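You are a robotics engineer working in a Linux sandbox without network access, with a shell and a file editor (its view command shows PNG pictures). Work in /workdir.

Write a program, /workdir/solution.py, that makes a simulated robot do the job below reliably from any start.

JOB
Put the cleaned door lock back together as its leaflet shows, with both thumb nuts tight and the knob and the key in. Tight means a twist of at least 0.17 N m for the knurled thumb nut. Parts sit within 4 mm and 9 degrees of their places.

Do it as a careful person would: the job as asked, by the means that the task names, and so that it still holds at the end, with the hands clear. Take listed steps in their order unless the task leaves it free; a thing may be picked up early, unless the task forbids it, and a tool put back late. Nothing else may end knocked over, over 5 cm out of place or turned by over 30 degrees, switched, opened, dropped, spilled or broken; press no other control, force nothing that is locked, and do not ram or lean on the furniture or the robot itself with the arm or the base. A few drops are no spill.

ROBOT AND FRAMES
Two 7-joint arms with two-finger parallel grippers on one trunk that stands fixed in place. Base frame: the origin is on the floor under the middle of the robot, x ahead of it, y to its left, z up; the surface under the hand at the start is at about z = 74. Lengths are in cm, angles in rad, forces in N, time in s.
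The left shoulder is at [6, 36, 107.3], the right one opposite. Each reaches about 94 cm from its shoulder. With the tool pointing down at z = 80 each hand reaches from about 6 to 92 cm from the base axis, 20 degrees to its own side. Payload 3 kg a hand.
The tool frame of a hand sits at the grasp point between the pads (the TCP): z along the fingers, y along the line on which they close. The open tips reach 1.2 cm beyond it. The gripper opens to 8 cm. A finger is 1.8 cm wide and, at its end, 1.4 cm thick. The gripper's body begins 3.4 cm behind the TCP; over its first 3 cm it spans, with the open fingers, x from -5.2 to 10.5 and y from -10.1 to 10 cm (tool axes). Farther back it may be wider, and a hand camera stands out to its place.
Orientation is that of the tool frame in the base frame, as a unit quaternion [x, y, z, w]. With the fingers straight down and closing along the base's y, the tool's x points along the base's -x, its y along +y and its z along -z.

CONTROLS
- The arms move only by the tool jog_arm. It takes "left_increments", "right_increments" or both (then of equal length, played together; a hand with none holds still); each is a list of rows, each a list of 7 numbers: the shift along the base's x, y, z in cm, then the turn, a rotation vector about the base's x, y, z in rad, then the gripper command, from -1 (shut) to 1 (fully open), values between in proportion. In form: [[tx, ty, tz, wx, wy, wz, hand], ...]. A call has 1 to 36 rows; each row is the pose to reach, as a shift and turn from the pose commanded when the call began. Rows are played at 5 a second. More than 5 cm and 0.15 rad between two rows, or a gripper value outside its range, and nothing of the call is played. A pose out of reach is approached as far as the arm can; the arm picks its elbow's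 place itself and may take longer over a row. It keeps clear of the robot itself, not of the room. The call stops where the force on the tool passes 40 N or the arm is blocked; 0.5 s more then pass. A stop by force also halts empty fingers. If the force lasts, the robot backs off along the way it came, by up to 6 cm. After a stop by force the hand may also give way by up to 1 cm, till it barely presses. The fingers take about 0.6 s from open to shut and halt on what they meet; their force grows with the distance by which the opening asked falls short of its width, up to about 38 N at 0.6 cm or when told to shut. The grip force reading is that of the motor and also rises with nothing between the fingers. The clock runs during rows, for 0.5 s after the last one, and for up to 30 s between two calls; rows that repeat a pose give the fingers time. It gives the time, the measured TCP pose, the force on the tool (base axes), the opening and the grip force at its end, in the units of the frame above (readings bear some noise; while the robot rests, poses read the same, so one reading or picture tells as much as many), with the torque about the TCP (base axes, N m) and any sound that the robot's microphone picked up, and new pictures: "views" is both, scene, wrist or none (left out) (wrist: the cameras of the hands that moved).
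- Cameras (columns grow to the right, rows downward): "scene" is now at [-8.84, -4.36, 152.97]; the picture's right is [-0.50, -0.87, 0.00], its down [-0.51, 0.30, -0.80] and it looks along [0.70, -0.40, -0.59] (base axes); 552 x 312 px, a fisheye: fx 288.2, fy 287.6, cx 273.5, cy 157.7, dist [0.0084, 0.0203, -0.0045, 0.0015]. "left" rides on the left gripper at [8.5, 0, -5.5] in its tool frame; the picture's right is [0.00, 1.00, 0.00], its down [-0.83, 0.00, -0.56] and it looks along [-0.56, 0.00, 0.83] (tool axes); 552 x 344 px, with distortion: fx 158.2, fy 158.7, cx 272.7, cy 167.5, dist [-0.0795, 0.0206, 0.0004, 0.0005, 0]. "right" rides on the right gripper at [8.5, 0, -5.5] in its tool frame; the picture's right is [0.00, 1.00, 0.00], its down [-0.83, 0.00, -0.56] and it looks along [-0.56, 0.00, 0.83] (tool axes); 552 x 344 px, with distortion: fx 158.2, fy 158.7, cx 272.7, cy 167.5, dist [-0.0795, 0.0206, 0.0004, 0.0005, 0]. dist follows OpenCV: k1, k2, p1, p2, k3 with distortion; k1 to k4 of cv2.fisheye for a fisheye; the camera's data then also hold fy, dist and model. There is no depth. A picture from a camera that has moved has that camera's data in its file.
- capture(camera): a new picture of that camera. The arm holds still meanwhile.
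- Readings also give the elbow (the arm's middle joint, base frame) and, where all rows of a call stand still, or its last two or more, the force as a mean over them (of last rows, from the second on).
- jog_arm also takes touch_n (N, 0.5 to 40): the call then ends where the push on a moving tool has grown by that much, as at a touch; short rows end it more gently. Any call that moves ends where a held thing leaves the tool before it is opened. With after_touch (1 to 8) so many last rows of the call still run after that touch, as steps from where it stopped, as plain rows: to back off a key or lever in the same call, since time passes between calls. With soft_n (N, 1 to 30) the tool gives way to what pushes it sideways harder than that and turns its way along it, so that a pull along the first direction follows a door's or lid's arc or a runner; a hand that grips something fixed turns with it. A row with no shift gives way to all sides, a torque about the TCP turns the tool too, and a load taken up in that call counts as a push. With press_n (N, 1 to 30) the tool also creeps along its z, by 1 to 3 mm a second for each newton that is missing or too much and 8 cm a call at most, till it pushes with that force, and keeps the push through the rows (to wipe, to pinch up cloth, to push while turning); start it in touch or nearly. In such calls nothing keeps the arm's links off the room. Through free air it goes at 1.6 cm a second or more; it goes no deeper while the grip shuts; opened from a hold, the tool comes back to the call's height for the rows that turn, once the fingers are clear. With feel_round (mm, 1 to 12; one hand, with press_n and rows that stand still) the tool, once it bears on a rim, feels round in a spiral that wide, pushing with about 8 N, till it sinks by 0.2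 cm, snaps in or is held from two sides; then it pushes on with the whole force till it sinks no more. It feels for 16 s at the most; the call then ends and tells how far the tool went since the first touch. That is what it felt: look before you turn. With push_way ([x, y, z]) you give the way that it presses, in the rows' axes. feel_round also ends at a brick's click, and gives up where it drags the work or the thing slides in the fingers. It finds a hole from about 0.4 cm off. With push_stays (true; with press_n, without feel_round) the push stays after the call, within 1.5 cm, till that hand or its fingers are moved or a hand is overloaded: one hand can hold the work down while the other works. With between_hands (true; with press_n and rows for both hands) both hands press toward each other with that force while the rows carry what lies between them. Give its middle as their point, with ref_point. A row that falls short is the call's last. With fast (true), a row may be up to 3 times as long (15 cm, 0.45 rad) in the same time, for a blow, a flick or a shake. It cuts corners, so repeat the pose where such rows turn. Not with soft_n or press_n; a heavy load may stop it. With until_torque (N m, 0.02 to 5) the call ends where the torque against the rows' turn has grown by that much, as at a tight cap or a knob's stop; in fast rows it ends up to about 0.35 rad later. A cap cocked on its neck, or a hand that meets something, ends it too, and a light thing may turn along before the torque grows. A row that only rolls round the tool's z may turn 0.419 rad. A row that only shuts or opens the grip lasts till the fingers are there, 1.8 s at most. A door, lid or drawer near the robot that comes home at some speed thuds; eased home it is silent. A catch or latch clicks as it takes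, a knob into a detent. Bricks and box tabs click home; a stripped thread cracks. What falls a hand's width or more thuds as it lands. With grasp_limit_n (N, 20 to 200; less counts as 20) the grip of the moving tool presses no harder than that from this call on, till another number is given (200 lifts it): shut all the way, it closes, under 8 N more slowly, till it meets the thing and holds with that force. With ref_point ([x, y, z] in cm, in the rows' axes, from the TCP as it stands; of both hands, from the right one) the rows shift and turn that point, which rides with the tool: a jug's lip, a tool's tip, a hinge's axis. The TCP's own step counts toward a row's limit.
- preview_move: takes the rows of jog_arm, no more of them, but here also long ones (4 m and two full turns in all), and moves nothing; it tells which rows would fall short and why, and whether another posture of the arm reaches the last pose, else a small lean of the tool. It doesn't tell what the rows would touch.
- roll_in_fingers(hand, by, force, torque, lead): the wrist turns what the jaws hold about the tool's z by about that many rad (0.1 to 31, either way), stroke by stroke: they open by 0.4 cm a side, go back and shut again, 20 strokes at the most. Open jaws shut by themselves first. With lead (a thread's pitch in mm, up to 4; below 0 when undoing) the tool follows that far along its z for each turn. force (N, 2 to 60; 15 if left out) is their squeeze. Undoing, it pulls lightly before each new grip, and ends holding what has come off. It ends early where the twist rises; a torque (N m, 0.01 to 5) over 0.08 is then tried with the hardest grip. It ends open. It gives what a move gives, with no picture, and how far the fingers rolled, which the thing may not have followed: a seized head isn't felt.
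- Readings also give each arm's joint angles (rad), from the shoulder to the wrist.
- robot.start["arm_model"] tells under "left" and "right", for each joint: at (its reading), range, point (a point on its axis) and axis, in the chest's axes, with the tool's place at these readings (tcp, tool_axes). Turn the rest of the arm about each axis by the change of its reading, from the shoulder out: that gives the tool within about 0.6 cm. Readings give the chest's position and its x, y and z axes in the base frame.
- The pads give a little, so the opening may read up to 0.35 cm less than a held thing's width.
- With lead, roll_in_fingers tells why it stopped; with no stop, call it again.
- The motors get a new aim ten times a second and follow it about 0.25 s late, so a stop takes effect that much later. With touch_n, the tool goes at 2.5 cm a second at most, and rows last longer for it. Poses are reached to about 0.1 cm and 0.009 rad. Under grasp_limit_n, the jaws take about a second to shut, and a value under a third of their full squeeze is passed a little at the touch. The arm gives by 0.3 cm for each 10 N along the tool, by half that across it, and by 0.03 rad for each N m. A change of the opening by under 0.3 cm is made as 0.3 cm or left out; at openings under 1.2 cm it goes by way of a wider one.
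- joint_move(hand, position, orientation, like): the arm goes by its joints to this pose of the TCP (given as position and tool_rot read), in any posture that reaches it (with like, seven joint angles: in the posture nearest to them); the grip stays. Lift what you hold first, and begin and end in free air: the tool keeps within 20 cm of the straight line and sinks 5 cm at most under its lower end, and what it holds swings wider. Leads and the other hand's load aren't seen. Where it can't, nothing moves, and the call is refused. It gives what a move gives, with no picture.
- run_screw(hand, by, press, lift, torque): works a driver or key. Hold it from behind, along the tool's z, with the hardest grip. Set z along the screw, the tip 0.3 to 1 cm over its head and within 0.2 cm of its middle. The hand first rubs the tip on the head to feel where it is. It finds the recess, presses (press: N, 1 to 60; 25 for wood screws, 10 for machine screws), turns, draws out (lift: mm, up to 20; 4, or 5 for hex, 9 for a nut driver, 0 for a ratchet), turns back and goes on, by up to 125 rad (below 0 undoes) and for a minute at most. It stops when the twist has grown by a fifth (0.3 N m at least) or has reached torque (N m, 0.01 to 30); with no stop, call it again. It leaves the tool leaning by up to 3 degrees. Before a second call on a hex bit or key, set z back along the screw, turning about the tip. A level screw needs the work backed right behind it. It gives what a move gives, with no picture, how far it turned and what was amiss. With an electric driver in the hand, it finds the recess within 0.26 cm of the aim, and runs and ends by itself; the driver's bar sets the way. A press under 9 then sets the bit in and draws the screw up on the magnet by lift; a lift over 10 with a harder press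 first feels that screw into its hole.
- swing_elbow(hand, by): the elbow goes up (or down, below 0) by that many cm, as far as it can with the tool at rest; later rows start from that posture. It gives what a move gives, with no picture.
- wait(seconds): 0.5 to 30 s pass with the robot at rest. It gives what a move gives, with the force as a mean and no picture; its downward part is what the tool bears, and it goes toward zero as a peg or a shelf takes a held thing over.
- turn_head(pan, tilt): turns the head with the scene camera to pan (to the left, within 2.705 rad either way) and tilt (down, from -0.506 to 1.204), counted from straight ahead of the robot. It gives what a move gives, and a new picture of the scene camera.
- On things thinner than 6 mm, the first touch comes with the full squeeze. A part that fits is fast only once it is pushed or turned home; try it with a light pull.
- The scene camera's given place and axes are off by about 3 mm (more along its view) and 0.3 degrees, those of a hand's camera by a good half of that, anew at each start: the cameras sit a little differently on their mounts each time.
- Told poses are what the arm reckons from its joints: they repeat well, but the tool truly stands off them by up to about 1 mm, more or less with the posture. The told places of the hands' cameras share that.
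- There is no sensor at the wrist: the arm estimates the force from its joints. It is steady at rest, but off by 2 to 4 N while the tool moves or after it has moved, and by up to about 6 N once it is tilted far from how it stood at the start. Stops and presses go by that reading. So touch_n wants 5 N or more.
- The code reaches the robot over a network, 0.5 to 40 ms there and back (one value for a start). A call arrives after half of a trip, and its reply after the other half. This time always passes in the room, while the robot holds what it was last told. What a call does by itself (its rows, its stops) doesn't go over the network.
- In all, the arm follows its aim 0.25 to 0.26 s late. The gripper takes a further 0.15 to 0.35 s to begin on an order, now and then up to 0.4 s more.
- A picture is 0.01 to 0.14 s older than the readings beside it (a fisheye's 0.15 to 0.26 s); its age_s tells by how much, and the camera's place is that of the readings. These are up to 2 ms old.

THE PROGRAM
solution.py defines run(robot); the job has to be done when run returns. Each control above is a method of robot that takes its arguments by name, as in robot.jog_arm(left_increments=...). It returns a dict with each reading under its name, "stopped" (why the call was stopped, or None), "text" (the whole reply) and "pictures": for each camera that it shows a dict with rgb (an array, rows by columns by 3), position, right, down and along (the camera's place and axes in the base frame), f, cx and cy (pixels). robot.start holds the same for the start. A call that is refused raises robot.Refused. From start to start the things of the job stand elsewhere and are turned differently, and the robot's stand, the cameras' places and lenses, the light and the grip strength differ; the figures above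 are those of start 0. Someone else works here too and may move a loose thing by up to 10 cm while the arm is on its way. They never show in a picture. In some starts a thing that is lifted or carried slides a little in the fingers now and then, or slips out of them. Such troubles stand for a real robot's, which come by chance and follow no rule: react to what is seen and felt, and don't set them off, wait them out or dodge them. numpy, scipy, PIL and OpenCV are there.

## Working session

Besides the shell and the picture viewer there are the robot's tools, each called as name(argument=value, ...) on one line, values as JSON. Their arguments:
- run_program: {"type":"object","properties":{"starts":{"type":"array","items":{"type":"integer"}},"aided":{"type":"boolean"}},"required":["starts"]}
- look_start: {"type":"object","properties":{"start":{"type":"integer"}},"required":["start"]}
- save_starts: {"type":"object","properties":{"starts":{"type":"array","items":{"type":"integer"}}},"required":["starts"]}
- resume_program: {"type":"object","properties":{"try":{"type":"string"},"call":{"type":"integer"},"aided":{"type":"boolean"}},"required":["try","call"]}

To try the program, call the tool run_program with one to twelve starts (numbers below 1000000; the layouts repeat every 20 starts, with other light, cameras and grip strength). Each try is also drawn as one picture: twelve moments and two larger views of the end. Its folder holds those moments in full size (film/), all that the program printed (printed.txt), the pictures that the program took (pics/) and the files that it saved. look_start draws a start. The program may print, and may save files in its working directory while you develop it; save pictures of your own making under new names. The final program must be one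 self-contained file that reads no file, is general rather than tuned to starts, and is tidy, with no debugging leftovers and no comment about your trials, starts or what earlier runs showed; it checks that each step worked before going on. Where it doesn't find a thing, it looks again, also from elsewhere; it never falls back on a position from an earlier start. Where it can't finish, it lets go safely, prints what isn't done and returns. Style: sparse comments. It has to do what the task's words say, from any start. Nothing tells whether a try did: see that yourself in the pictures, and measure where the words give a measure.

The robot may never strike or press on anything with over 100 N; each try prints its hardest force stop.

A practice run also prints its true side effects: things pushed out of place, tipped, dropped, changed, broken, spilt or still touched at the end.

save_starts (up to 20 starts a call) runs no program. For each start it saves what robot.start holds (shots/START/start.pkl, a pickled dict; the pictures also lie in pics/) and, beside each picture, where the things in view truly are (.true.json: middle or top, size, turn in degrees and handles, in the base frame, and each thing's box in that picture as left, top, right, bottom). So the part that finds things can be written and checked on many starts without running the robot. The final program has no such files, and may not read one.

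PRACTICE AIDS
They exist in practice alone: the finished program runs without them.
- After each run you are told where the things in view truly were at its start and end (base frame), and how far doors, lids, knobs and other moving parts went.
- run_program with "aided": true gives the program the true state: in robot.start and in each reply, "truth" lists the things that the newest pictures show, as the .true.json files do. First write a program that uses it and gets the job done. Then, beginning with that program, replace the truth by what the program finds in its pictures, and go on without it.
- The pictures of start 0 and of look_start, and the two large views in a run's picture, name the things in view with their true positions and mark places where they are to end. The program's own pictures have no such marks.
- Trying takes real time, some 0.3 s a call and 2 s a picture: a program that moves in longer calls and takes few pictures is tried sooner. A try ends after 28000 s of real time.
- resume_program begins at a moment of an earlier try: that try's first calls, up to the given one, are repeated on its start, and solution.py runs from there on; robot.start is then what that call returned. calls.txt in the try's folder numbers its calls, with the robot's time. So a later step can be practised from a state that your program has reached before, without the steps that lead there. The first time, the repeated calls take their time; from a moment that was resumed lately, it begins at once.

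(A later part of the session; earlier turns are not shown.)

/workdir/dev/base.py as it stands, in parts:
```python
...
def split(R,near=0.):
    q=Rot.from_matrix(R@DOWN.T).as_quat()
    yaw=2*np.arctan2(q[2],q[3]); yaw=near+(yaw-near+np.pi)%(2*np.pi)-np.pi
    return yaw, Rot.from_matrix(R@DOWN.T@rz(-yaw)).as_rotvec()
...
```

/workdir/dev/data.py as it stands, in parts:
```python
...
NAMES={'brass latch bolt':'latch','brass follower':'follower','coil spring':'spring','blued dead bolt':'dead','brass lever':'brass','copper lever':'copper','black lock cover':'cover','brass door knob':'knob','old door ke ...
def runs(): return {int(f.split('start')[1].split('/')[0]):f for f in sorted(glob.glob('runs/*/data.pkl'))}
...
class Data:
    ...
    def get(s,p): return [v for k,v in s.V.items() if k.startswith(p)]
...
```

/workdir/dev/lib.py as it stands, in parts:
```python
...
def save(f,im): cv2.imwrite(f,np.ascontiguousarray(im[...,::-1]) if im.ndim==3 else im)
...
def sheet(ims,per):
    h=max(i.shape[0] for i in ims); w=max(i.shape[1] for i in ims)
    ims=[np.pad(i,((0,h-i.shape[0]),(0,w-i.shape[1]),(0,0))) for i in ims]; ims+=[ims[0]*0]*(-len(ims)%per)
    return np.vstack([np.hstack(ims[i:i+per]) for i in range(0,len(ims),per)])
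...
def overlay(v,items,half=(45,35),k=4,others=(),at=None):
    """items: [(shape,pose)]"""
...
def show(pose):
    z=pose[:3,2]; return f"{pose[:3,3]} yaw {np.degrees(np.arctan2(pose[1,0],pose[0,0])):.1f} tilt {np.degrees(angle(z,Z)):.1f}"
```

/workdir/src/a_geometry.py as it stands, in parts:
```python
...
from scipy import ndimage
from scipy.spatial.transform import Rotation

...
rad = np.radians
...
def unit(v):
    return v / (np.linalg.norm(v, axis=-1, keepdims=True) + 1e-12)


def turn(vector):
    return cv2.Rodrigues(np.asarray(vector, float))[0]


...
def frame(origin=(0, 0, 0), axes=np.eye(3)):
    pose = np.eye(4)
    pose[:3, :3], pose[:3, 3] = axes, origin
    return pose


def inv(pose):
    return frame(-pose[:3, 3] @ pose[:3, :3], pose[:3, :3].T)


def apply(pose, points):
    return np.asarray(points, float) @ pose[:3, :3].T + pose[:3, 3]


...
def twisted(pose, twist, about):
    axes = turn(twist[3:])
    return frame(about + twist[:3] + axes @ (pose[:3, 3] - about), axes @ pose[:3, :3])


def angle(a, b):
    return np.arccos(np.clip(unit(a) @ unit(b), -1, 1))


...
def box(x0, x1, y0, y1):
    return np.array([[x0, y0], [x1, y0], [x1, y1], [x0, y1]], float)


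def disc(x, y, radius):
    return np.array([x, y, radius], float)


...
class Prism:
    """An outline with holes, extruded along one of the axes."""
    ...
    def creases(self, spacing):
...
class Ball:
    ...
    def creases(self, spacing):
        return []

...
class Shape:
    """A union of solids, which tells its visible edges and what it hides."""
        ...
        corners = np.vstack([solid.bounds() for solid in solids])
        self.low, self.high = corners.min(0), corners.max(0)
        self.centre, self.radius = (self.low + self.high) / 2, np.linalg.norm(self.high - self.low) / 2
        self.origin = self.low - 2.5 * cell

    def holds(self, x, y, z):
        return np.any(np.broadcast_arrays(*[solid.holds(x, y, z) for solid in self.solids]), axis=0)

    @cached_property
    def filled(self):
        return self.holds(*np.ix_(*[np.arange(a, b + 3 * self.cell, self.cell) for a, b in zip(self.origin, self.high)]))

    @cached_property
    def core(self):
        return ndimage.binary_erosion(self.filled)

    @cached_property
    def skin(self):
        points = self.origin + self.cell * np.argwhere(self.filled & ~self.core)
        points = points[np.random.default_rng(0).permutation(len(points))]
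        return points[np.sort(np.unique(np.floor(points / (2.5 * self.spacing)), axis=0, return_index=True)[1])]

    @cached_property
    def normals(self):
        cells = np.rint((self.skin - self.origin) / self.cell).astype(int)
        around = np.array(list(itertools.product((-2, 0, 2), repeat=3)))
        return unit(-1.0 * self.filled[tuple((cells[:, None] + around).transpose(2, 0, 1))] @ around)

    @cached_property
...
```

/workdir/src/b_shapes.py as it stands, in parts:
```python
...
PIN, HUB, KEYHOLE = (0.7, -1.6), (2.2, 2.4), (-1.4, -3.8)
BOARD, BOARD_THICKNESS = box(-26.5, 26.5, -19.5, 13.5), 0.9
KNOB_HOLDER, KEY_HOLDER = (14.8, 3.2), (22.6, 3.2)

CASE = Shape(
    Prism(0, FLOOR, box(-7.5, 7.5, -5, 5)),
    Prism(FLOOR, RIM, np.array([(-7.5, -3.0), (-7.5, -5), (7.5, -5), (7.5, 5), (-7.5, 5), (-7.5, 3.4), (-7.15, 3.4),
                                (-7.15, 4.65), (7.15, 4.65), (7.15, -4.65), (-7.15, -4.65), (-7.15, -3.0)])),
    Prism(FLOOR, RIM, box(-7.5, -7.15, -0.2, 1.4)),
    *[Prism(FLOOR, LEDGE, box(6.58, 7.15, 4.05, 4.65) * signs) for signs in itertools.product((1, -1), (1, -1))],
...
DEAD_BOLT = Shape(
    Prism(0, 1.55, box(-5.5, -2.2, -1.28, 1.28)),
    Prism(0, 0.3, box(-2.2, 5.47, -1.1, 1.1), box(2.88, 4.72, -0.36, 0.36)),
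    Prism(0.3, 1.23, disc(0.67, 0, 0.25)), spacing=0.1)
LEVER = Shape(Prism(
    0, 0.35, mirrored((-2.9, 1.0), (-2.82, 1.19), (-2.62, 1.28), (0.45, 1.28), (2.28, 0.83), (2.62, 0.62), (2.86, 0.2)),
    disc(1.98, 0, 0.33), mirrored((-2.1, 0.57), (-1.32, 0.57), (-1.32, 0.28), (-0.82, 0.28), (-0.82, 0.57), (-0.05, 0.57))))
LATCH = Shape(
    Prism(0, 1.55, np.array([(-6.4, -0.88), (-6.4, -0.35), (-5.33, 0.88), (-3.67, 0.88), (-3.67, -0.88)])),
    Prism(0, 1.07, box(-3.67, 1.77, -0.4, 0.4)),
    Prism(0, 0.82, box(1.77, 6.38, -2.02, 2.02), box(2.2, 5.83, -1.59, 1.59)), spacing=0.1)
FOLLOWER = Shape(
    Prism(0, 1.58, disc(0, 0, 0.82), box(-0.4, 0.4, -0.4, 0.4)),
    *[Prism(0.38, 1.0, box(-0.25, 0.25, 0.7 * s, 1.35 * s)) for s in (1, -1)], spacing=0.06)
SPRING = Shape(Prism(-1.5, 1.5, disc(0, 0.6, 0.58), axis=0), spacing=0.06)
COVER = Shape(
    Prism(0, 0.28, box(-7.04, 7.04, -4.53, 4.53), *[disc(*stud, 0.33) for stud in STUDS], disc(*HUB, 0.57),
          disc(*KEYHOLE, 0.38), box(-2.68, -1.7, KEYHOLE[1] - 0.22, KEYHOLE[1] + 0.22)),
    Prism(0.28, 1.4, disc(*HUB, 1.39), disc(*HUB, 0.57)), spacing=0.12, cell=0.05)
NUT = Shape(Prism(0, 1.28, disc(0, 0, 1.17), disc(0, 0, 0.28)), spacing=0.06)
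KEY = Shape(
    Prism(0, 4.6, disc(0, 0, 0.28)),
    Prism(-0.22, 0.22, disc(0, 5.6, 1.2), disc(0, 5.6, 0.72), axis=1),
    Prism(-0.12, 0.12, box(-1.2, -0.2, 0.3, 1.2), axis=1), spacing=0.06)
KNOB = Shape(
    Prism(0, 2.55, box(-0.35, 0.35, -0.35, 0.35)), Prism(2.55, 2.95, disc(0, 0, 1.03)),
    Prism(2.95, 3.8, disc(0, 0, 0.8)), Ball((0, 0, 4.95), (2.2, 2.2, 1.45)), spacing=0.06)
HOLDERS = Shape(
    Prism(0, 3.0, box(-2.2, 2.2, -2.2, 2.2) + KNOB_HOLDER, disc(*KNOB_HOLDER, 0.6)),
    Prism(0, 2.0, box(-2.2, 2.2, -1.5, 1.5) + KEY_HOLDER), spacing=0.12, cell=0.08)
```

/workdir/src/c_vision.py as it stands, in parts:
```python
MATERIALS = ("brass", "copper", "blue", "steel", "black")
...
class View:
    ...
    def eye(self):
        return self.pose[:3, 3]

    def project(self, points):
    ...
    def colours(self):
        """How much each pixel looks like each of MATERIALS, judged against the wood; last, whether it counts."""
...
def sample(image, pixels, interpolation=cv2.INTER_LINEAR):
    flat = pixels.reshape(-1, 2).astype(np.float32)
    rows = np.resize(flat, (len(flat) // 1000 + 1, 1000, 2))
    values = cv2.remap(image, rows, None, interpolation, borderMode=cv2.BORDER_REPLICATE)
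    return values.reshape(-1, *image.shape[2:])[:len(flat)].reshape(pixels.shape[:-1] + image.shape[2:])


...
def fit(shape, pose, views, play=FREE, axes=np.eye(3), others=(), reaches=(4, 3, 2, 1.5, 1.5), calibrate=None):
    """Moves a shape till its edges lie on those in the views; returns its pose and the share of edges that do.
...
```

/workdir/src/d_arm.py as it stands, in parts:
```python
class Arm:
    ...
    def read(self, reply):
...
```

View /workdir/tmp/a.png

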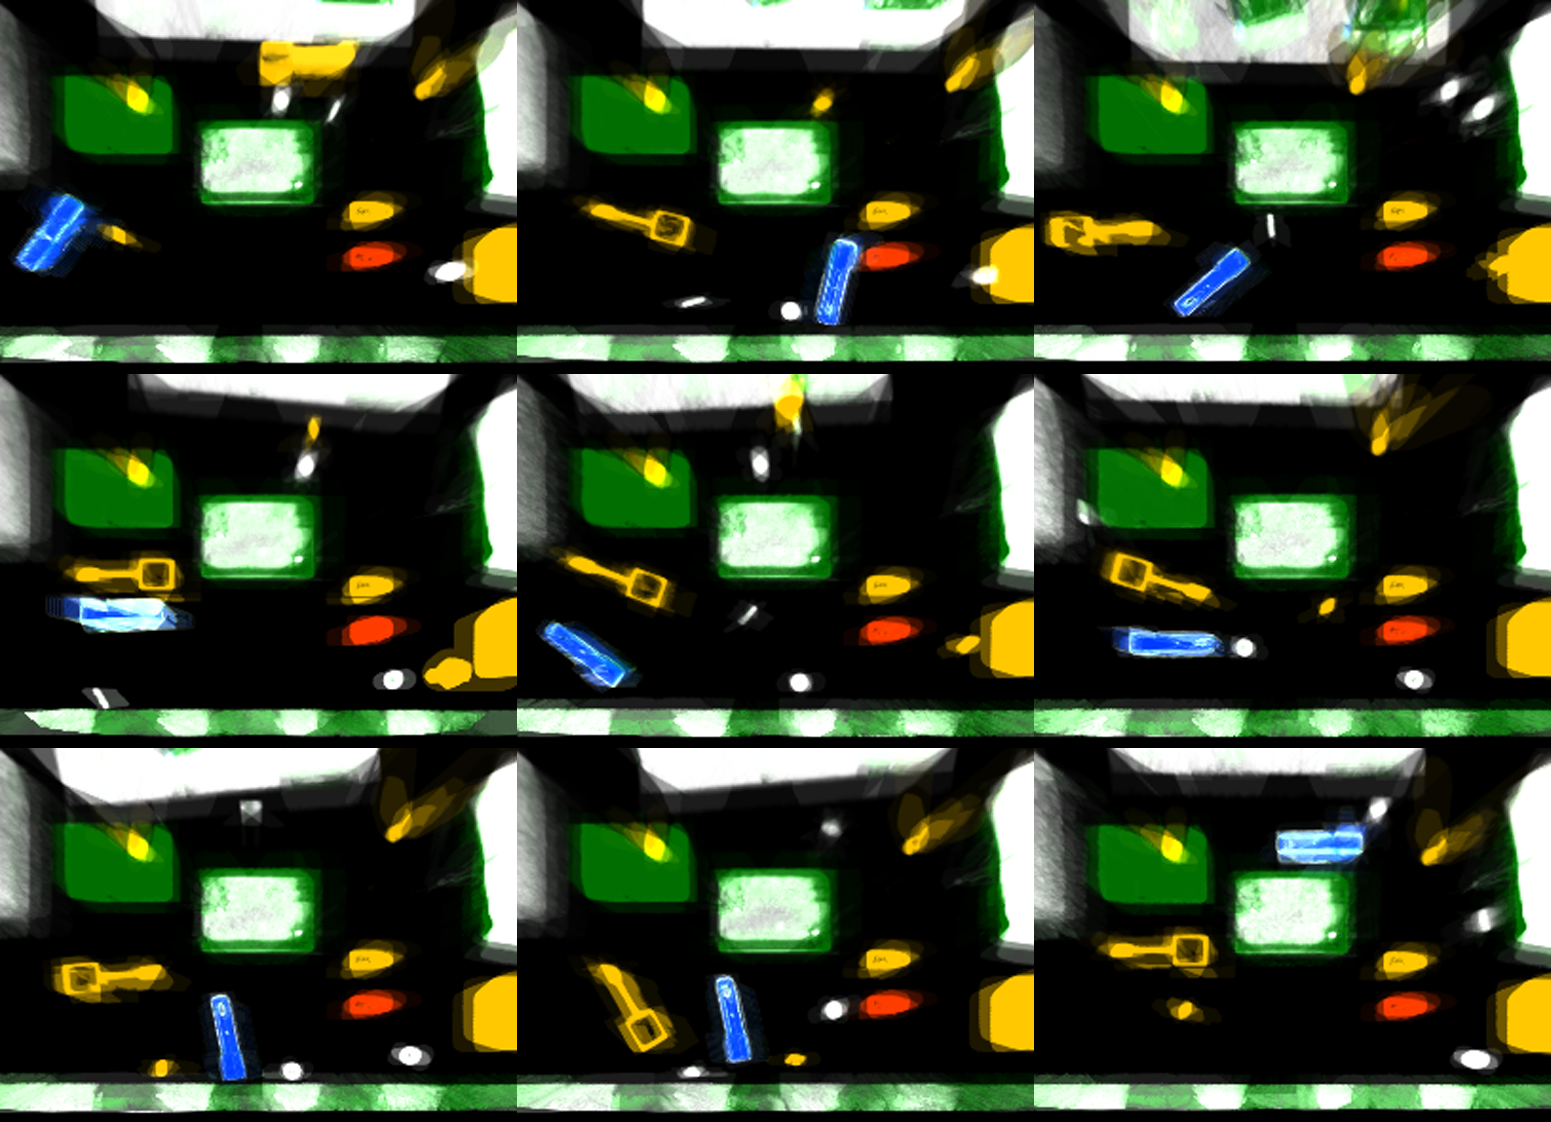

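```bash
cd /workdir && cat > src/c_w_search.py <<'E'


class Hull:
    """How much each cell of a block of space shows one material in all the views."""

    def __init__(self, views, material, low, high, cell):
        self.low, self.cell = low, cell
        self.grid = np.stack(np.meshgrid(*[np.arange(a, b, cell) for a, b in zip(low, high)], indexing="ij"), -1)
        shown, counted = sum(sample(view.colours[..., [MATERIALS.index(material), -1]], view.project(self.grid))
                             for view in views).transpose(3, 0, 1, 2)
        self.values = (shown / np.maximum(counted, min(len(views), 2))) ** 2

    def at(self, points):
        return ndimage.map_coordinates(self.values, np.moveaxis((points - self.low) / self.cell, -1, 0), order=1)

    def clear(self, shape, pose):
        """Takes out what a thing that is known already accounts for."""
        cells = np.rint((apply(pose, shape.skin) - self.low) / self.cell).astype(int)
        cells = cells[np.all((cells[:, :2] >= 0) & (cells[:, :2] < self.values.shape[:2]), 1)]
        taken = np.zeros(self.values.shape[:2], bool)
        taken[cells[:, 0], cells[:, 1]] = True
        self.values[ndimage.binary_dilation(taken, iterations=round(0.5 / self.cell))] = 0

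    def match(self, shape, axes, centres):
        """For many poses at once: the material on the shape's upper side, less that just beside it."""
        points, normals, beside = shape.probes
        up = axes[:, 2] @ normals.T
        inside, outside = (self.at(centres[:, None] + (points + gap * normals) @ axes.transpose(0, 2, 1))
                           for gap in (-0.1, 0.55))
        return (np.average(inside, 1, np.maximum(up, 0) + 0.1)
                - 0.8 * np.average(outside, 1, beside * (1 - up ** 2) + 1e-6))

    def search(self, shape, ground, allowed, count=600):
        """Likely poses of the shape, the best first. ground gives the height under points."""
        rng = np.random.default_rng(0)
        top = self.values.max(2)
        odds = (top * (1.05 - ndimage.uniform_filter(top, round(7 / self.cell))) ** 2 * allowed(self.grid[:, :, 0])).ravel()
        spots = self.grid[:, :, 0].reshape(-1, 3)[rng.choice(len(odds), count, p=(odds + 1e-9) / (odds + 1e-9).sum())]
        spots[:, 2] = rng.choice([0, 0, 1], count)
        odd = rng.random(count) < 0.5
        turns = Rotation.from_rotvec(Z * rng.uniform(0, 2 * np.pi, (count, 1)))
        turns = turns * Rotation.from_rotvec(odd[:, None] * rng.normal(size=(count, 3)) * rng.choice([0.4, 1.5], (count, 1)))

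        def rate(turns, spots):
            axes, centres = turns.as_matrix(), spots * [1, 1, 0]
            placed = centres[:, None] + shape.probes[0] @ axes.transpose(0, 2, 1)
            centres[:, 2] = (ground(placed) - placed[..., 2]).max(1) + spots[:, 2]
            return self.match(shape, axes, centres) - 0.06 * spots[:, 2] - 0.06 * odd - ~allowed(centres), centres

        merit, centres = rate(turns, spots)
        for size in np.geomspace(1, 0.12, 30):
            spin = size * rng.normal(size=(count, 3)) * np.where(odd[:, None], 1, Z) * min(0.6, 1.6 / shape.radius)
            new_turns = Rotation.from_rotvec(spin) * turns
            new_spots = spots + size * rng.normal(size=(count, 3)) * (0.4 + 0.15 * shape.radius) * [1, 1, 0.4]
            new_spots[:, 2] = np.clip(new_spots[:, 2], 0, 2.5)
            new_merit, new_centres = rate(new_turns, new_spots)
            better = new_merit > merit
            turns[better], spots[better] = new_turns[better], new_spots[better]
            merit[better], centres[better] = new_merit[better], new_centres[better]
        order = np.argsort(-merit)
        return [frame(centre - axes @ shape.centre, axes) for centre, axes in zip(centres[order], turns.as_matrix()[order])]
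E
python - <<'E'
s=open('/workdir/src/a_geometry.py').read()
a=s.index('    @cached_property\n    def normals'); b=s.index('    @cached_property\n    def creases(self):\n        found = [piece')
s=s[:a]+'''    @cached_property
    def probes(self):
        """A few points of the skin, from the centre; their normals; and whether there is room in front of them."""
        points, around = self.skin[:160], np.array(list(itertools.product((-2, 0, 2), repeat=3)))
        cells = np.rint((points - self.origin) / self.cell).astype(int)
        normals = unit(-1.0 * self.filled[tuple((cells[:, None] + around).transpose(2, 0, 1))] @ around)
        return points - self.centre, normals, self.tree.query(points + 0.55 * normals)[0] > 0.45

    @cached_property
    def tree(self):
        return cKDTree(self.skin)

'''+s[b:]
s=s.replace('from scipy.spatial.transform','from scipy.spatial import cKDTree\nfrom scipy.spatial.transform')
open('/workdir/src/a_geometry.py','w').write(s)
E
cat > src/e_parts.py <<'E'


def spins(axis, count, about=(0, 0, 0)):
    return [twisted(np.eye(4), np.r_[0, 0, 0, axis * 2 * np.pi * i / count], np.array(about)) for i in range(count)]


class Part:
    """A loose part: what it looks like, the turns that leave it the same, and where it is."""

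    def __init__(self, name, shape, material, alike=(np.eye(4),)):
        self.name, self.shape, self.material, self.alike = name, shape, material, alike
        self.pose = None

    def righted(self, pose):
        return max((pose @ turned for turned in self.alike), key=lambda other: round(other[2, 2], 3))

    def same(self, a, b, within):
        probes = self.shape.probes[0][:12] + self.shape.centre
        return any(np.abs(apply(a @ turned, probes) - apply(b, probes)).max() < within for turned in self.alike)


def lock_parts():
    nut_turns = [a @ b for a in spins(Z, 24) for b in spins(X, 2, NUT.centre)]
    spring_turns = [a @ b for a in spins(X, 24, SPRING.centre) for b in spins(Z, 2)]
    return [Part("dead bolt", DEAD_BOLT, "blue"), Part("brass lever", LEVER, "brass", spins(X, 2, LEVER.centre)),
            Part("copper lever", LEVER, "copper", spins(X, 2, LEVER.centre)), Part("latch", LATCH, "brass"),
            Part("follower", FOLLOWER, "brass", spins(Z, 2)), Part("spring", SPRING, "steel", spring_turns),
            Part("cover", COVER, "black"), Part("first nut", NUT, "steel", nut_turns),
            Part("second nut", NUT, "steel", nut_turns), Part("key", KEY, "steel"), Part("knob", KNOB, "brass", spins(Z, 4))]
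E
cat > dev/t4.py <<'E'
from data import *
P=dict(zip('dead brass copper latch follower spring cover nut nut2 key knob'.split(),lock_parts()))
only=sys.argv[1].split(','); ims=[]
for n in (list(map(int,sys.argv[2:])) or sorted(runs())):
    D=Data(n); lock=D.lock
    def ground(p):
        q=apply(inv(lock),p); return lock[2,3]-0.9*~((np.abs(q[...,0])<26.5)&(np.abs(q[...,1]+3)<16.5))
    for k,(t,vs) in D.close.items():
        name=NAMES[t['name']]; part=P[name]; sh=part.shape
        if name not in only and not('odd' in only and t['tilt']>3): continue
        c=np.array(t['centre'])+[.3,-.3,0]; t0=time.time(); r=sh.radius+2.5
        H=Hull(vs,part.material,np.r_[c[:2]-r,74],np.r_[c[:2]+r,74.9+max(3.5,sh.high[2]+.8)],.2); H.clear(CASE,lock)
        out=[]; tried=[]
        for q in H.search(sh,ground,lambda p:np.linalg.norm(p[...,:2]-c[:2],axis=-1)<2+.3*sh.radius,300):
            if any(part.same(q,o,.45) for o in tried): continue
            tried.append(q); f,s=fit(sh,q,vs,others=[(CASE,lock),(HOLDERS,lock)],reaches=(5,4,3,2,1.5,1.5)); f=part.righted(f)
            out.append((s,H.match(sh,f[None,:3,:3],apply(f,sh.centre)[None])[0],f,len(tried)))
            if len(tried)>=8: break
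        out.sort(key=lambda o:-(o[0]+.5*o[1])); s,m,f,i=out[0]
        e=apply(f,sh.centre)-t['centre']-(lock[:3,3]-D.true[:3,3]); tilt=np.degrees(angle(f[:3,2],Z)); yaw=(np.degrees(np.arctan2(f[1,0],f[0,0]))-t['yaw']+180)%360-180
        alt=[o for o in out if not part.same(o[2],f,.35)]
        print(n,name,len(vs),'#%d s %.2f m %.2f'%(i,s,m),e.round(2),'tilt %.0f/%d yaw %.0f'%(tilt,t['tilt'],yaw),'| alt %.2f %.2f'%alt[0][:2] if alt else '','%.1fs'%(time.time()-t0))
        ims.append(np.hstack([overlay(v,[(sh,f)],half=(26,26) if sh.radius<2.5 else (52,52),k=4 if sh.radius<2.5 else 2) for v in vs]))
save('tmp/a.png',sheet(ims[:21],3))
E
python dev/t4.py odd
```

```text
21 latch 3 #2 s 0.53 m 0.69 [ 0.04  0.07 -0.08] tilt 18/21 yaw -1 | alt 0.38 0.70 1.7s
24 nut 3 #1 s 0.53 m 0.83 [ 0.03  0.07 -0.04] tilt 15/18 yaw 77 | alt 0.44 0.77 0.8s
25 follower 3 #5 s 0.60 m 0.81 [-0.05  0.09  0.03] tilt 90/90 yaw -1 | alt 0.37 0.80 0.7s
26 follower 3 #1 s 0.51 m 0.84 [-0.04  0.02 -0.04] tilt 16/16 yaw 180 | alt 0.49 0.85 0.7s
26 spring 3 #2 s 0.35 m 0.62 [-0.02 -0.03  0.02] tilt 18/31 yaw -179 | alt 0.25 0.55 0.6s
27 dead 3 #5 s 0.59 m 0.62 [ 0.    0.04 -0.02] tilt 22/23 yaw -0 | alt 0.23 0.59 1.0s
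28 knob 3 #8 s 0.38 m 0.65 [ 0.03  0.   -0.08] tilt 74/72 yaw -152 | alt 0.14 0.68 1.1s
31 nut 3 #6 s 0.43 m 0.65 [-0.19  0.09 -0.15] tilt 64/50 yaw -54 | alt 0.35 0.57 0.7s
34 nut 3 #4 s 0.50 m 0.65 [-0.02  0.04  0.04] tilt 48/50 yaw -59 | alt 0.35 0.69 0.7s
36 nut 3 #3 s 0.64 m 0.79 [ 0.03  0.03 -0.07] tilt 17/17 yaw -137 | alt 0.34 0.72 0.7s
36 follower 3 #1 s 0.66 m 0.85 [-0.06  0.06 -0.01] tilt 37/39 yaw 180 | alt 0.39 0.76 0.7s
37 nut 3 #6 s 0.37 m 0.59 [ 0.   -0.07 -0.21] tilt 87/90 yaw 163 | alt 0.26 0.61 0.7s
38 spring 3 #1 s 0.35 m 0.65 [0.03 0.06 0.05] tilt 7/45 yaw -1 | alt 0.29 0.52 0.7s
38 dead 3 #8 s 0.62 m 0.57 [-0.04  0.01  0.03] tilt 16/16 yaw -1 | alt 0.28 0.55 1.0s
39 nut 3 #8 s 0.33 m 0.67 [-0.32 -0.02 -0.04] tilt 59/43 yaw -38 | alt 0.33 0.57 0.7s
```

View /workdir/tmp/a.png

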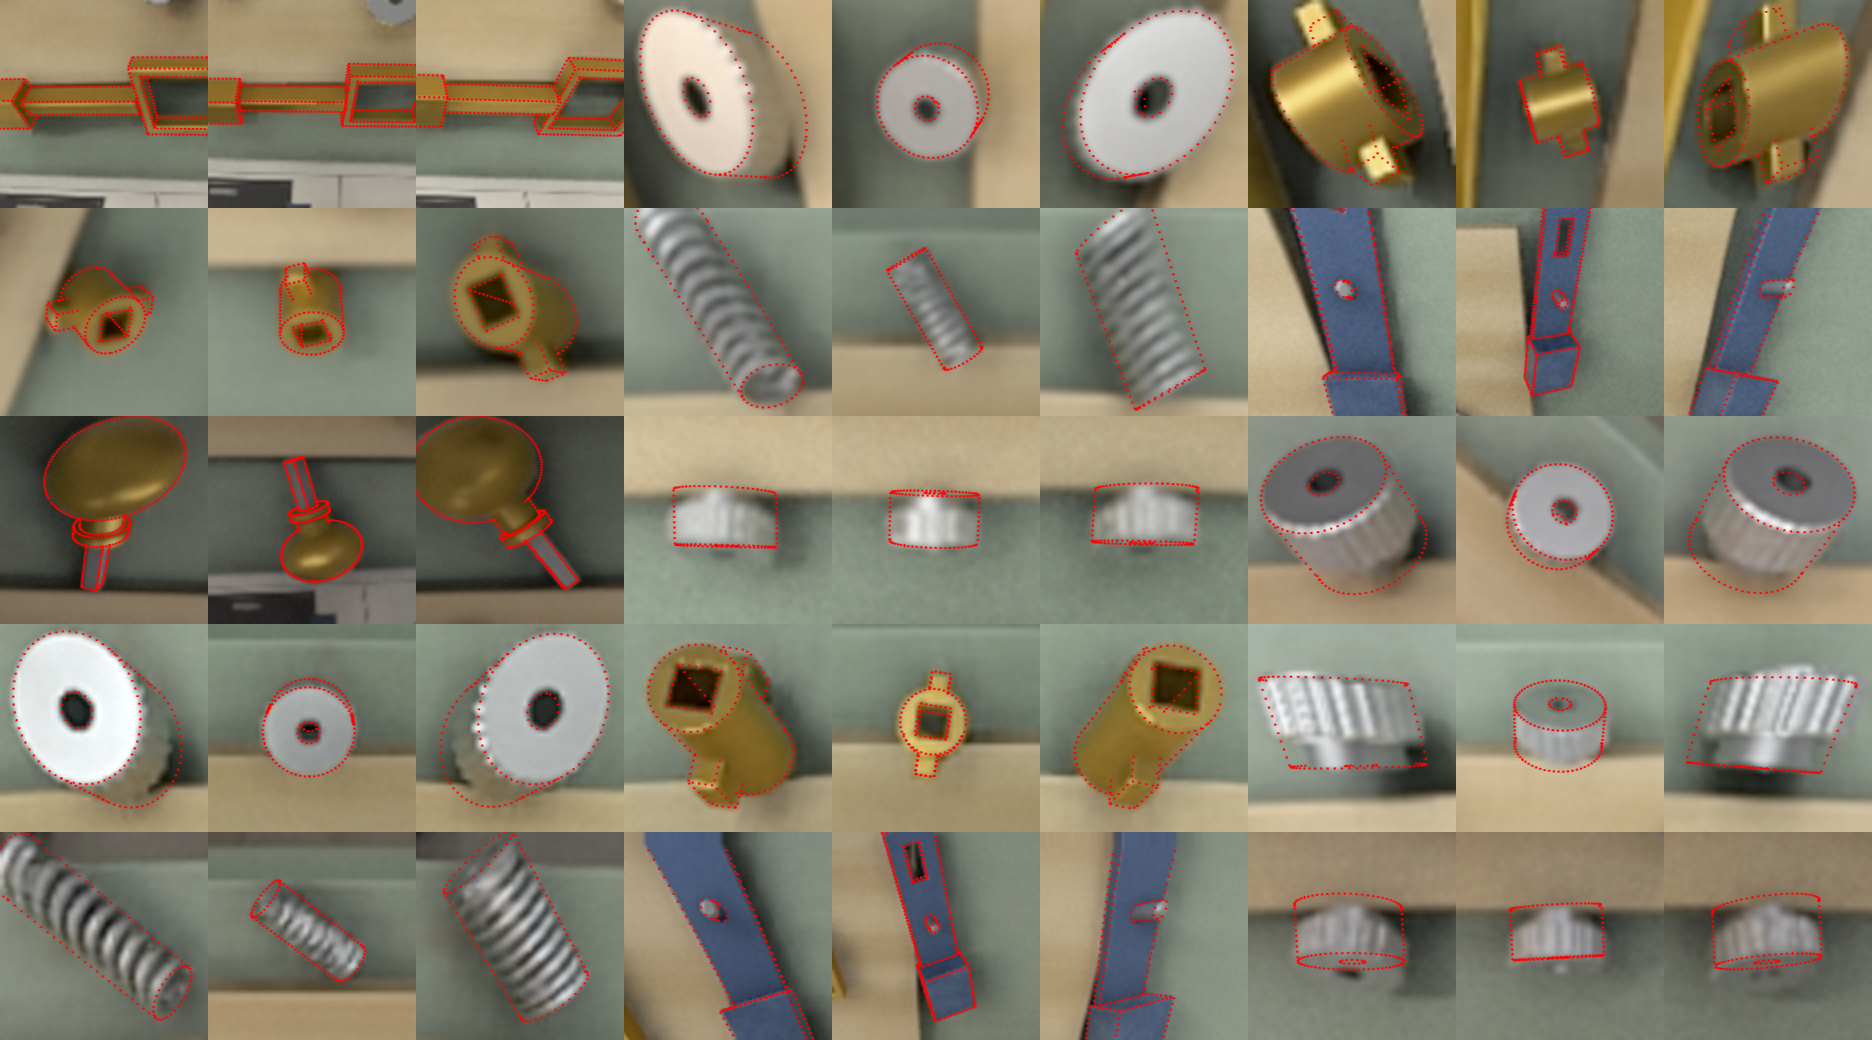

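```bash
cd /workdir
cat > dev/t5.py <<'E'
from data import *
ims=[]
sets=[]
for n,idx in ((37,90),(34,50),(31,50),(39,43),(24,18)):
    D=Data(n)
    for k,(t,vs) in D.close.items():
        if 'nut' in k and t['tilt']==idx: sets.append((D,t,vs))
BO=Shape(Prism(-.9,0,BOARD),spacing=.4,cell=.15)
def mk(R=1.18,h=.5,r=.75,H=1.3): return Shape(Prism(h,H,disc(0,0,R),disc(0,0,.28)),Prism(0,h,disc(0,0,r),disc(0,0,.28)),spacing=.06)
sh=mk(); poses=[]
for D,t,vs in sets:
    best=max((fit(sh,frame(np.array(t['centre'])+D.lock[:3,3]-D.true[:3,3]-R@sh.centre,R),vs,others=[(BO,D.lock)]) for a in range(0,360,30) for R in [turn(Z*rad(a))@turn(X*rad(t['tilt']))]),key=lambda r:r[1])
    poses.append(best[0]); print(t['tilt'],show(best[0]),best[1])
    ims.append(np.hstack([overlay(v,[(sh,best[0])],half=(26,26),k=5,others=[(BO,D.lock)]) for v in vs]))
save('tmp/a.png',sheet(ims,2))
for key,vals in dict(R=(1.12,1.15,1.18,1.21),h=(.4,.45,.5,.55,.6),r=(.6,.65,.7,.75,.8),H=(1.2,1.25,1.3,1.35)).items():
    print(key,[(v,np.round([fit(mk(**{key:v}),q,vs,reaches=(2,1.5,1.5),others=[(BO,D.lock)])[1] for q,(D,t,vs) in zip(poses,sets)],2).tolist()) for v in vals])
E
python dev/t5.py
```

```text
90 [27.922  4.312 75.125] yaw -92.7 tilt 89.8 0.4412636801253468
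50 [ 28.367 -17.07   74.609] yaw -90.4 tilt 48.7 0.573582189344338
50 [ 61.449 -19.426  74.659] yaw 87.2 tilt 55.2 0.456324811889826
43 [ 61.912 -17.813  74.578] yaw 102.8 tilt 42.9 0.41214946797543583
18 [ 33.647 -33.885  74.209] yaw -101.4 tilt 14.8 0.5922211655027368
R [(1.12, [0.43, 0.48, 0.39, 0.31, 0.38]), (1.15, [0.46, 0.5, 0.45, 0.36, 0.46]), (1.18, [0.44, 0.58, 0.46, 0.39, 0.58]), (1.21, [0.45, 0.51, 0.46, 0.43, 0.62])]
h [(0.4, [0.44, 0.55, 0.52, 0.46, 0.59]), (0.45, [0.45, 0.54, 0.52, 0.45, 0.57]), (0.5, [0.44, 0.58, 0.46, 0.39, 0.58]), (0.55, [0.42, 0.52, 0.4, 0.36, 0.57]), (0.6, [0.38, 0.52, 0.39, 0.35, 0.57])]
r [(0.6, [0.44, 0.57, 0.46, 0.41, 0.58]), (0.65, [0.44, 0.57, 0.46, 0.4, 0.57]), (0.7, [0.44, 0.58, 0.46, 0.42, 0.56]), (0.75, [0.44, 0.58, 0.46, 0.39, 0.58]), (0.8, [0.45, 0.58, 0.45, 0.4, 0.57])]
H [(1.2, [0.39, 0.47, 0.42, 0.34, 0.57]), (1.25, [0.42, 0.54, 0.4, 0.37, 0.56]), (1.3, [0.44, 0.58, 0.46, 0.39, 0.58]), (1.35, [0.45, 0.56, 0.49, 0.43, 0.57])]
```

View /workdir/tmp/a.png

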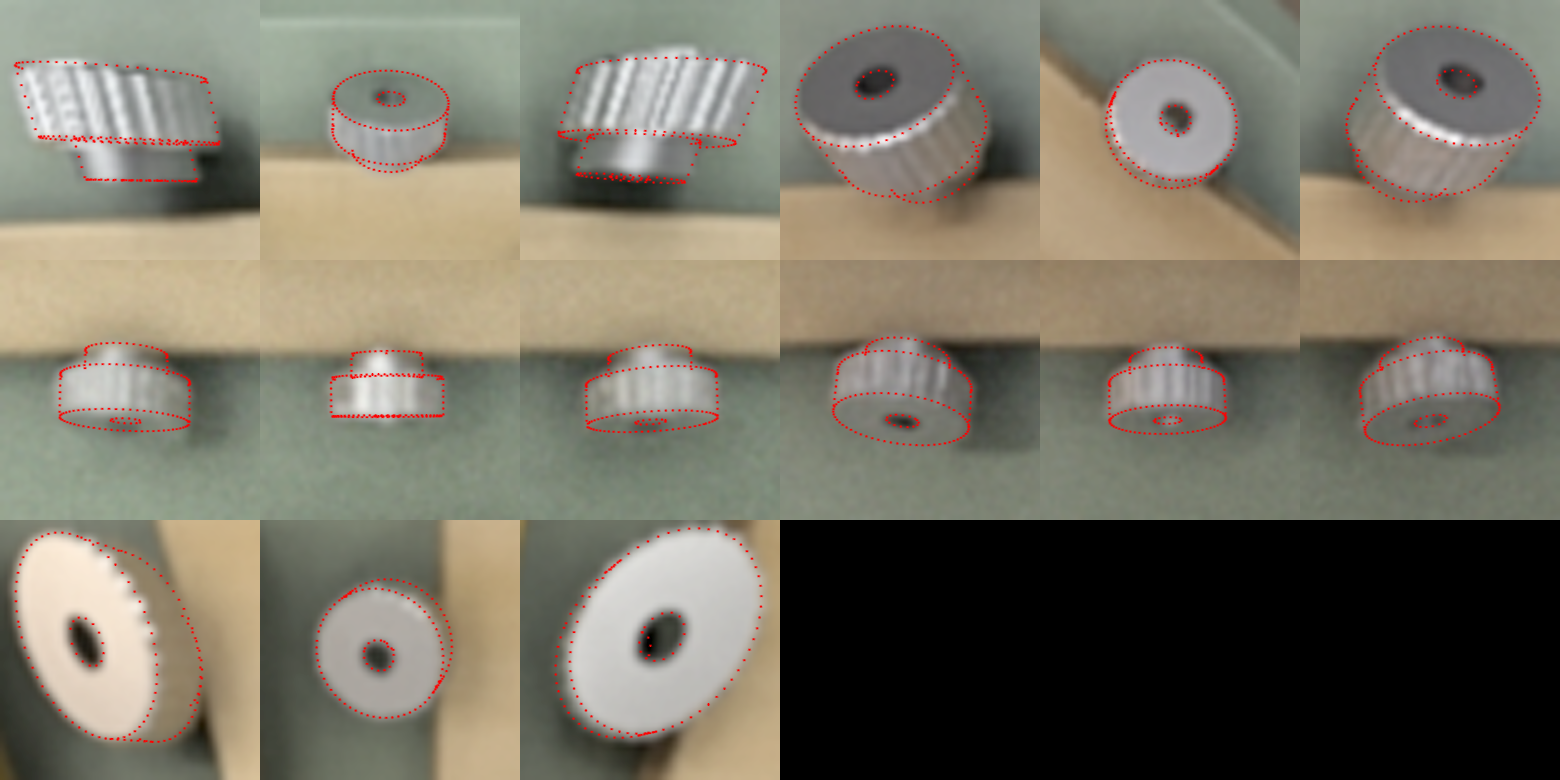

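```bash
cd /workdir && python - <<'E'
s=open('src/b_shapes.py').read()
s=s.replace("NUT = Shape(Prism(0, 1.28, disc(0, 0, 1.17), disc(0, 0, 0.28)), spacing=0.06)","NUT = Shape(Prism(0, 0.43, disc(0, 0, 0.72), disc(0, 0, 0.28)), Prism(0.43, 1.3, disc(0, 0, 1.19), disc(0, 0, 0.28)),\n            spacing=0.06)")
s=s.replace("BOARD, BOARD_THICKNESS = box(-26.5, 26.5, -19.5, 13.5), 0.9\n","TABLE = -0.9\n")
s=s.replace("box(-2.2, 2.2, -1.5, 1.5) + KEY_HOLDER), spacing=0.12, cell=0.08)","box(-2.35, 2.35, -1.6, 1.6) + KEY_HOLDER), spacing=0.12, cell=0.08)\nBOARD = Shape(Prism(TABLE, 0, box(-26.5, 26.5, -19.5, 13.5)), spacing=0.16, cell=0.15)")
open('src/b_shapes.py','w').write(s)
s=open('src/e_parts.py').read()
s=s.replace("    nut_turns = [a @ b for a in spins(Z, 24) for b in spins(X, 2, NUT.centre)]\n","").replace("nut_turns","spins(Z, 24)")
open('src/e_parts.py','w').write(s)
s=open('dev/t4.py').read()
s=s.replace("others=[(CASE,lock),(HOLDERS,lock)]","others=[(CASE,lock),(HOLDERS,lock),(BOARD,lock)]")
open('dev/t4.py','w').write(s)
E
python dev/t4.py nut,spring,follower > tmp/o1.txt & python dev/t4.py dead,latch,brass,knob,cover > tmp/o2.txt; wait
cat > dev/stat.py <<'E'
import re,sys,numpy as np
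R={}
for l in open(sys.argv[1]):
    m=re.match(r'(\d+) (\w+) (\d) #(\d) s ([\d.]+) m ([-\d.]+) \[(.*?)\] tilt (\d+)/(\d+) yaw (-?\d+)',l)
    if not m: print(l); continue
    e=np.array(m[7].split(),float); yaw=int(m[10]); per={'follower':180,'spring':180,'knob':90,'nut':1}.get(m[2],360); yaw=(yaw+per/2)%per-per/2
    R.setdefault(m[2],[]).append([float(m[5]),float(m[6]),*e,int(m[8])-int(m[9]),yaw])
    if np.abs(e).max()>.17 or (abs(int(m[8])-int(m[9]))>6 and m[2]!='spring') or abs(yaw)>5: print('  ',l.strip())
np.set_printoptions(precision=2,suppress=True,linewidth=200)
for k,v in R.items(): v=np.array(v); print(k,len(v),'min s,m',v[:,:2].min(0),'median',np.median(v,0),'mad',1.48*np.median(np.abs(v-np.median(v,0)),0)[2:])
E
cat tmp/o1.txt tmp/o2.txt > tmp/o.txt; python dev/stat.py tmp/o.txt
```

```text
   28 nut 3 #6 s 0.46 m 0.81 [ 0.08  0.02 -0.02] tilt 11/0 yaw 179 | alt 0.39 0.74 0.7s
   31 nut 3 #2 s 0.53 m 0.71 [-0.2   0.07 -0.09] tilt 60/50 yaw 18 | alt 0.36 0.70 0.8s
   36 spring 3 #1 s 0.50 m 0.58 [-0.33  0.05 -0.1 ] tilt 7/0 yaw 175 | alt 0.49 0.55 0.6s
   39 nut 3 #2 s 0.39 m 0.75 [-0.31 -0.01  0.13] tilt 106/43 yaw 37 | alt 0.38 0.75 0.8s
   20 knob 3 #3 s 0.47 m 0.69 [-0.09  0.04  0.18] tilt 2/0 yaw 74 | alt 0.45 0.69 1.1s
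   20 cover 3 #1 s 0.24 m 0.54 [ 0.67  0.07 -0.25] tilt 5/0 yaw 0 | alt 0.21 0.52 1.2s
   21 cover 3 #5 s 0.27 m 0.52 [ 0.8   0.04 -0.2 ] tilt 7/0 yaw 1 | alt 0.26 0.54 1.0s
   22 cover 3 #1 s 0.48 m 0.53 [ 0.04 -0.07 -0.21] tilt 1/0 yaw 0 | alt 0.28 0.54 1.0s
   24 knob 3 #6 s 0.38 m 0.70 [-0.02  0.03  0.19] tilt 1/0 yaw 2  1.0s
   25 knob 3 #8 s 0.44 m 0.71 [-0.05  0.02  0.15] tilt 2/0 yaw -9 | alt 0.42 0.72 1.1s
   26 knob 3 #3 s 0.45 m 0.52 [-0.04  0.02  0.23] tilt 2/0 yaw -108 | alt 0.44 0.51 1.0s
   27 cover 3 #1 s 0.24 m 0.54 [ 0.72  0.07 -0.59] tilt 4/0 yaw 1 | alt 0.22 0.54 1.2s
   28 knob 3 #8 s 0.38 m 0.65 [ 0.03  0.   -0.08] tilt 74/72 yaw -152 | alt 0.14 0.68 1.2s
   30 cover 3 #5 s 0.26 m 0.53 [ 0.77  0.42 -0.9 ] tilt 0/0 yaw 0 | alt 0.27 0.50 1.2s
   32 knob 3 #2 s 0.41 m 0.69 [ 0.16  0.19 -0.08] tilt 4/0 yaw -43 | alt 0.40 0.65 1.1s
   32 cover 3 #2 s 0.35 m 0.51 [ 0.14 -0.5  -0.54] tilt 4/0 yaw 1 | alt 0.22 0.53 1.2s
   33 knob 3 #3 s 0.58 m 0.71 [-0.06  0.    0.11] tilt 3/0 yaw 166  1.3s
   36 knob 3 #5 s 0.47 m 0.72 [-0.05  0.05  0.15] tilt 1/0 yaw -84  1.1s
   37 knob 3 #2 s 0.45 m 0.72 [-0.08  0.01  0.13] tilt 3/0 yaw -19 | alt 0.35 0.70 1.1s
   38 cover 3 #1 s 0.37 m 0.57 [ 0.16  0.12 -0.55] tilt 3/0 yaw 0 | alt 0.24 0.59 1.2s
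   39 cover 3 #1 s 0.31 m 0.51 [ 0.12  0.05 -0.34] tilt 2/0 yaw 1 | alt 0.26 0.49 1.2s
nut 38 min s,m [0.39 0.71] median [ 0.58  0.83 -0.01  0.01 -0.02  3.    0.  ] mad [0.03 0.01 0.03 1.48 0.  ]
spring 19 min s,m [0.33 0.4 ] median [ 0.46  0.56 -0.02  0.02 -0.02  3.    0.  ] mad [0.03 0.04 0.06 2.96 1.48]
follower 19 min s,m [0.51 0.69] median [ 0.63  0.86 -0.02  0.01 -0.03  1.    0.  ] mad [0.01 0.03 0.03 1.48 1.48]
brass 19 min s,m [0.5  0.87] median [ 0.66  0.91 -0.03  0.   -0.02  1.    0.  ] mad [0.01 0.01 0.03 0.   0.  ]
knob 19 min s,m [0.38 0.52] median [ 0.46  0.7  -0.05  0.03  0.13  2.   -3.  ] mad [0.03 0.03 0.04 0.   7.4 ]
cover 19 min s,m [0.24 0.51] median [ 0.54  0.55  0.01  0.03 -0.07  0.    0.  ] mad [0.06 0.03 0.06 0.   0.  ]
latch 19 min s,m [0.5 0.6] median [ 0.62  0.86 -0.01  0.02 -0.02  0.    0.  ] mad [0.03 0.04 0.04 0.   0.  ]
dead 19 min s,m [0.55 0.57] median [ 0.63  0.66 -0.02  0.   -0.02  1.    0.  ] mad [0.03 0.03 0.03 1.48 0.  ]
```

```bash
cd /workdir
cat > dev/t6.py <<'E'
from data import *
ims=[]
for n in map(int,sys.argv[1:]):
    D=Data(n); vs=D.get('survey')+D.get('over'); t=time.time()
    c=D.lock[:3,3]; cell=.4
    g=np.stack(np.meshgrid(np.arange(c[0]+30,c[0]-30,-cell),np.arange(c[1]+45,c[1]-45,-cell),indexing='ij'),-1)
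    hs=np.r_[-74.9,np.arange(-.9,14,.6)]; cost=[]
    F=[]
    for v in vs:
        l=np.log(v.rgb.astype(np.float32)+8); l=cv2.GaussianBlur(l,(0,0),1); f=np.dstack([3*(l[...,0]-l[...,1]),2*(l[...,1]-l[...,2]),l[...,1]-cv2.GaussianBlur(l[...,1],(0,0),5)])
        F.append(np.dstack([f,v.unblocked]))
    for h in hs:
        P=np.dstack([g,np.full(g.shape[:2],c[2]+h)]); S=np.array([sample(f,v.project(P)) for f,v in zip(F,vs)])
        w=S[...,3:]>.99; f=S[...,:3]; f[...,:2]-=0; n_=w.sum(0); m=(f*w).sum(0)/np.maximum(n_,1)
        var=(np.abs(f-m)*w).sum(0).sum(-1)/np.maximum(n_[...,0]-1,1)/np.sqrt(np.maximum(n_[...,0],1)/np.maximum(n_[...,0]-1,1))*1; var[n_[...,0]<2]=.15
        cost.append(cv2.GaussianBlur(np.float32(np.minimum(var,.3)),(0,0),3))
    H=hs[np.argmin(cost,0)]
    ims.append(up(cv2.applyColorMap(np.uint8(np.clip((H+1.5)/15*255,0,255)),cv2.COLORMAP_TURBO)[...,::-1],2.3))
save('tmp/a.png',sheet(ims,3))
E
python dev/t6.py 21 24 25 26 28 33
```

```text
(no output)
```

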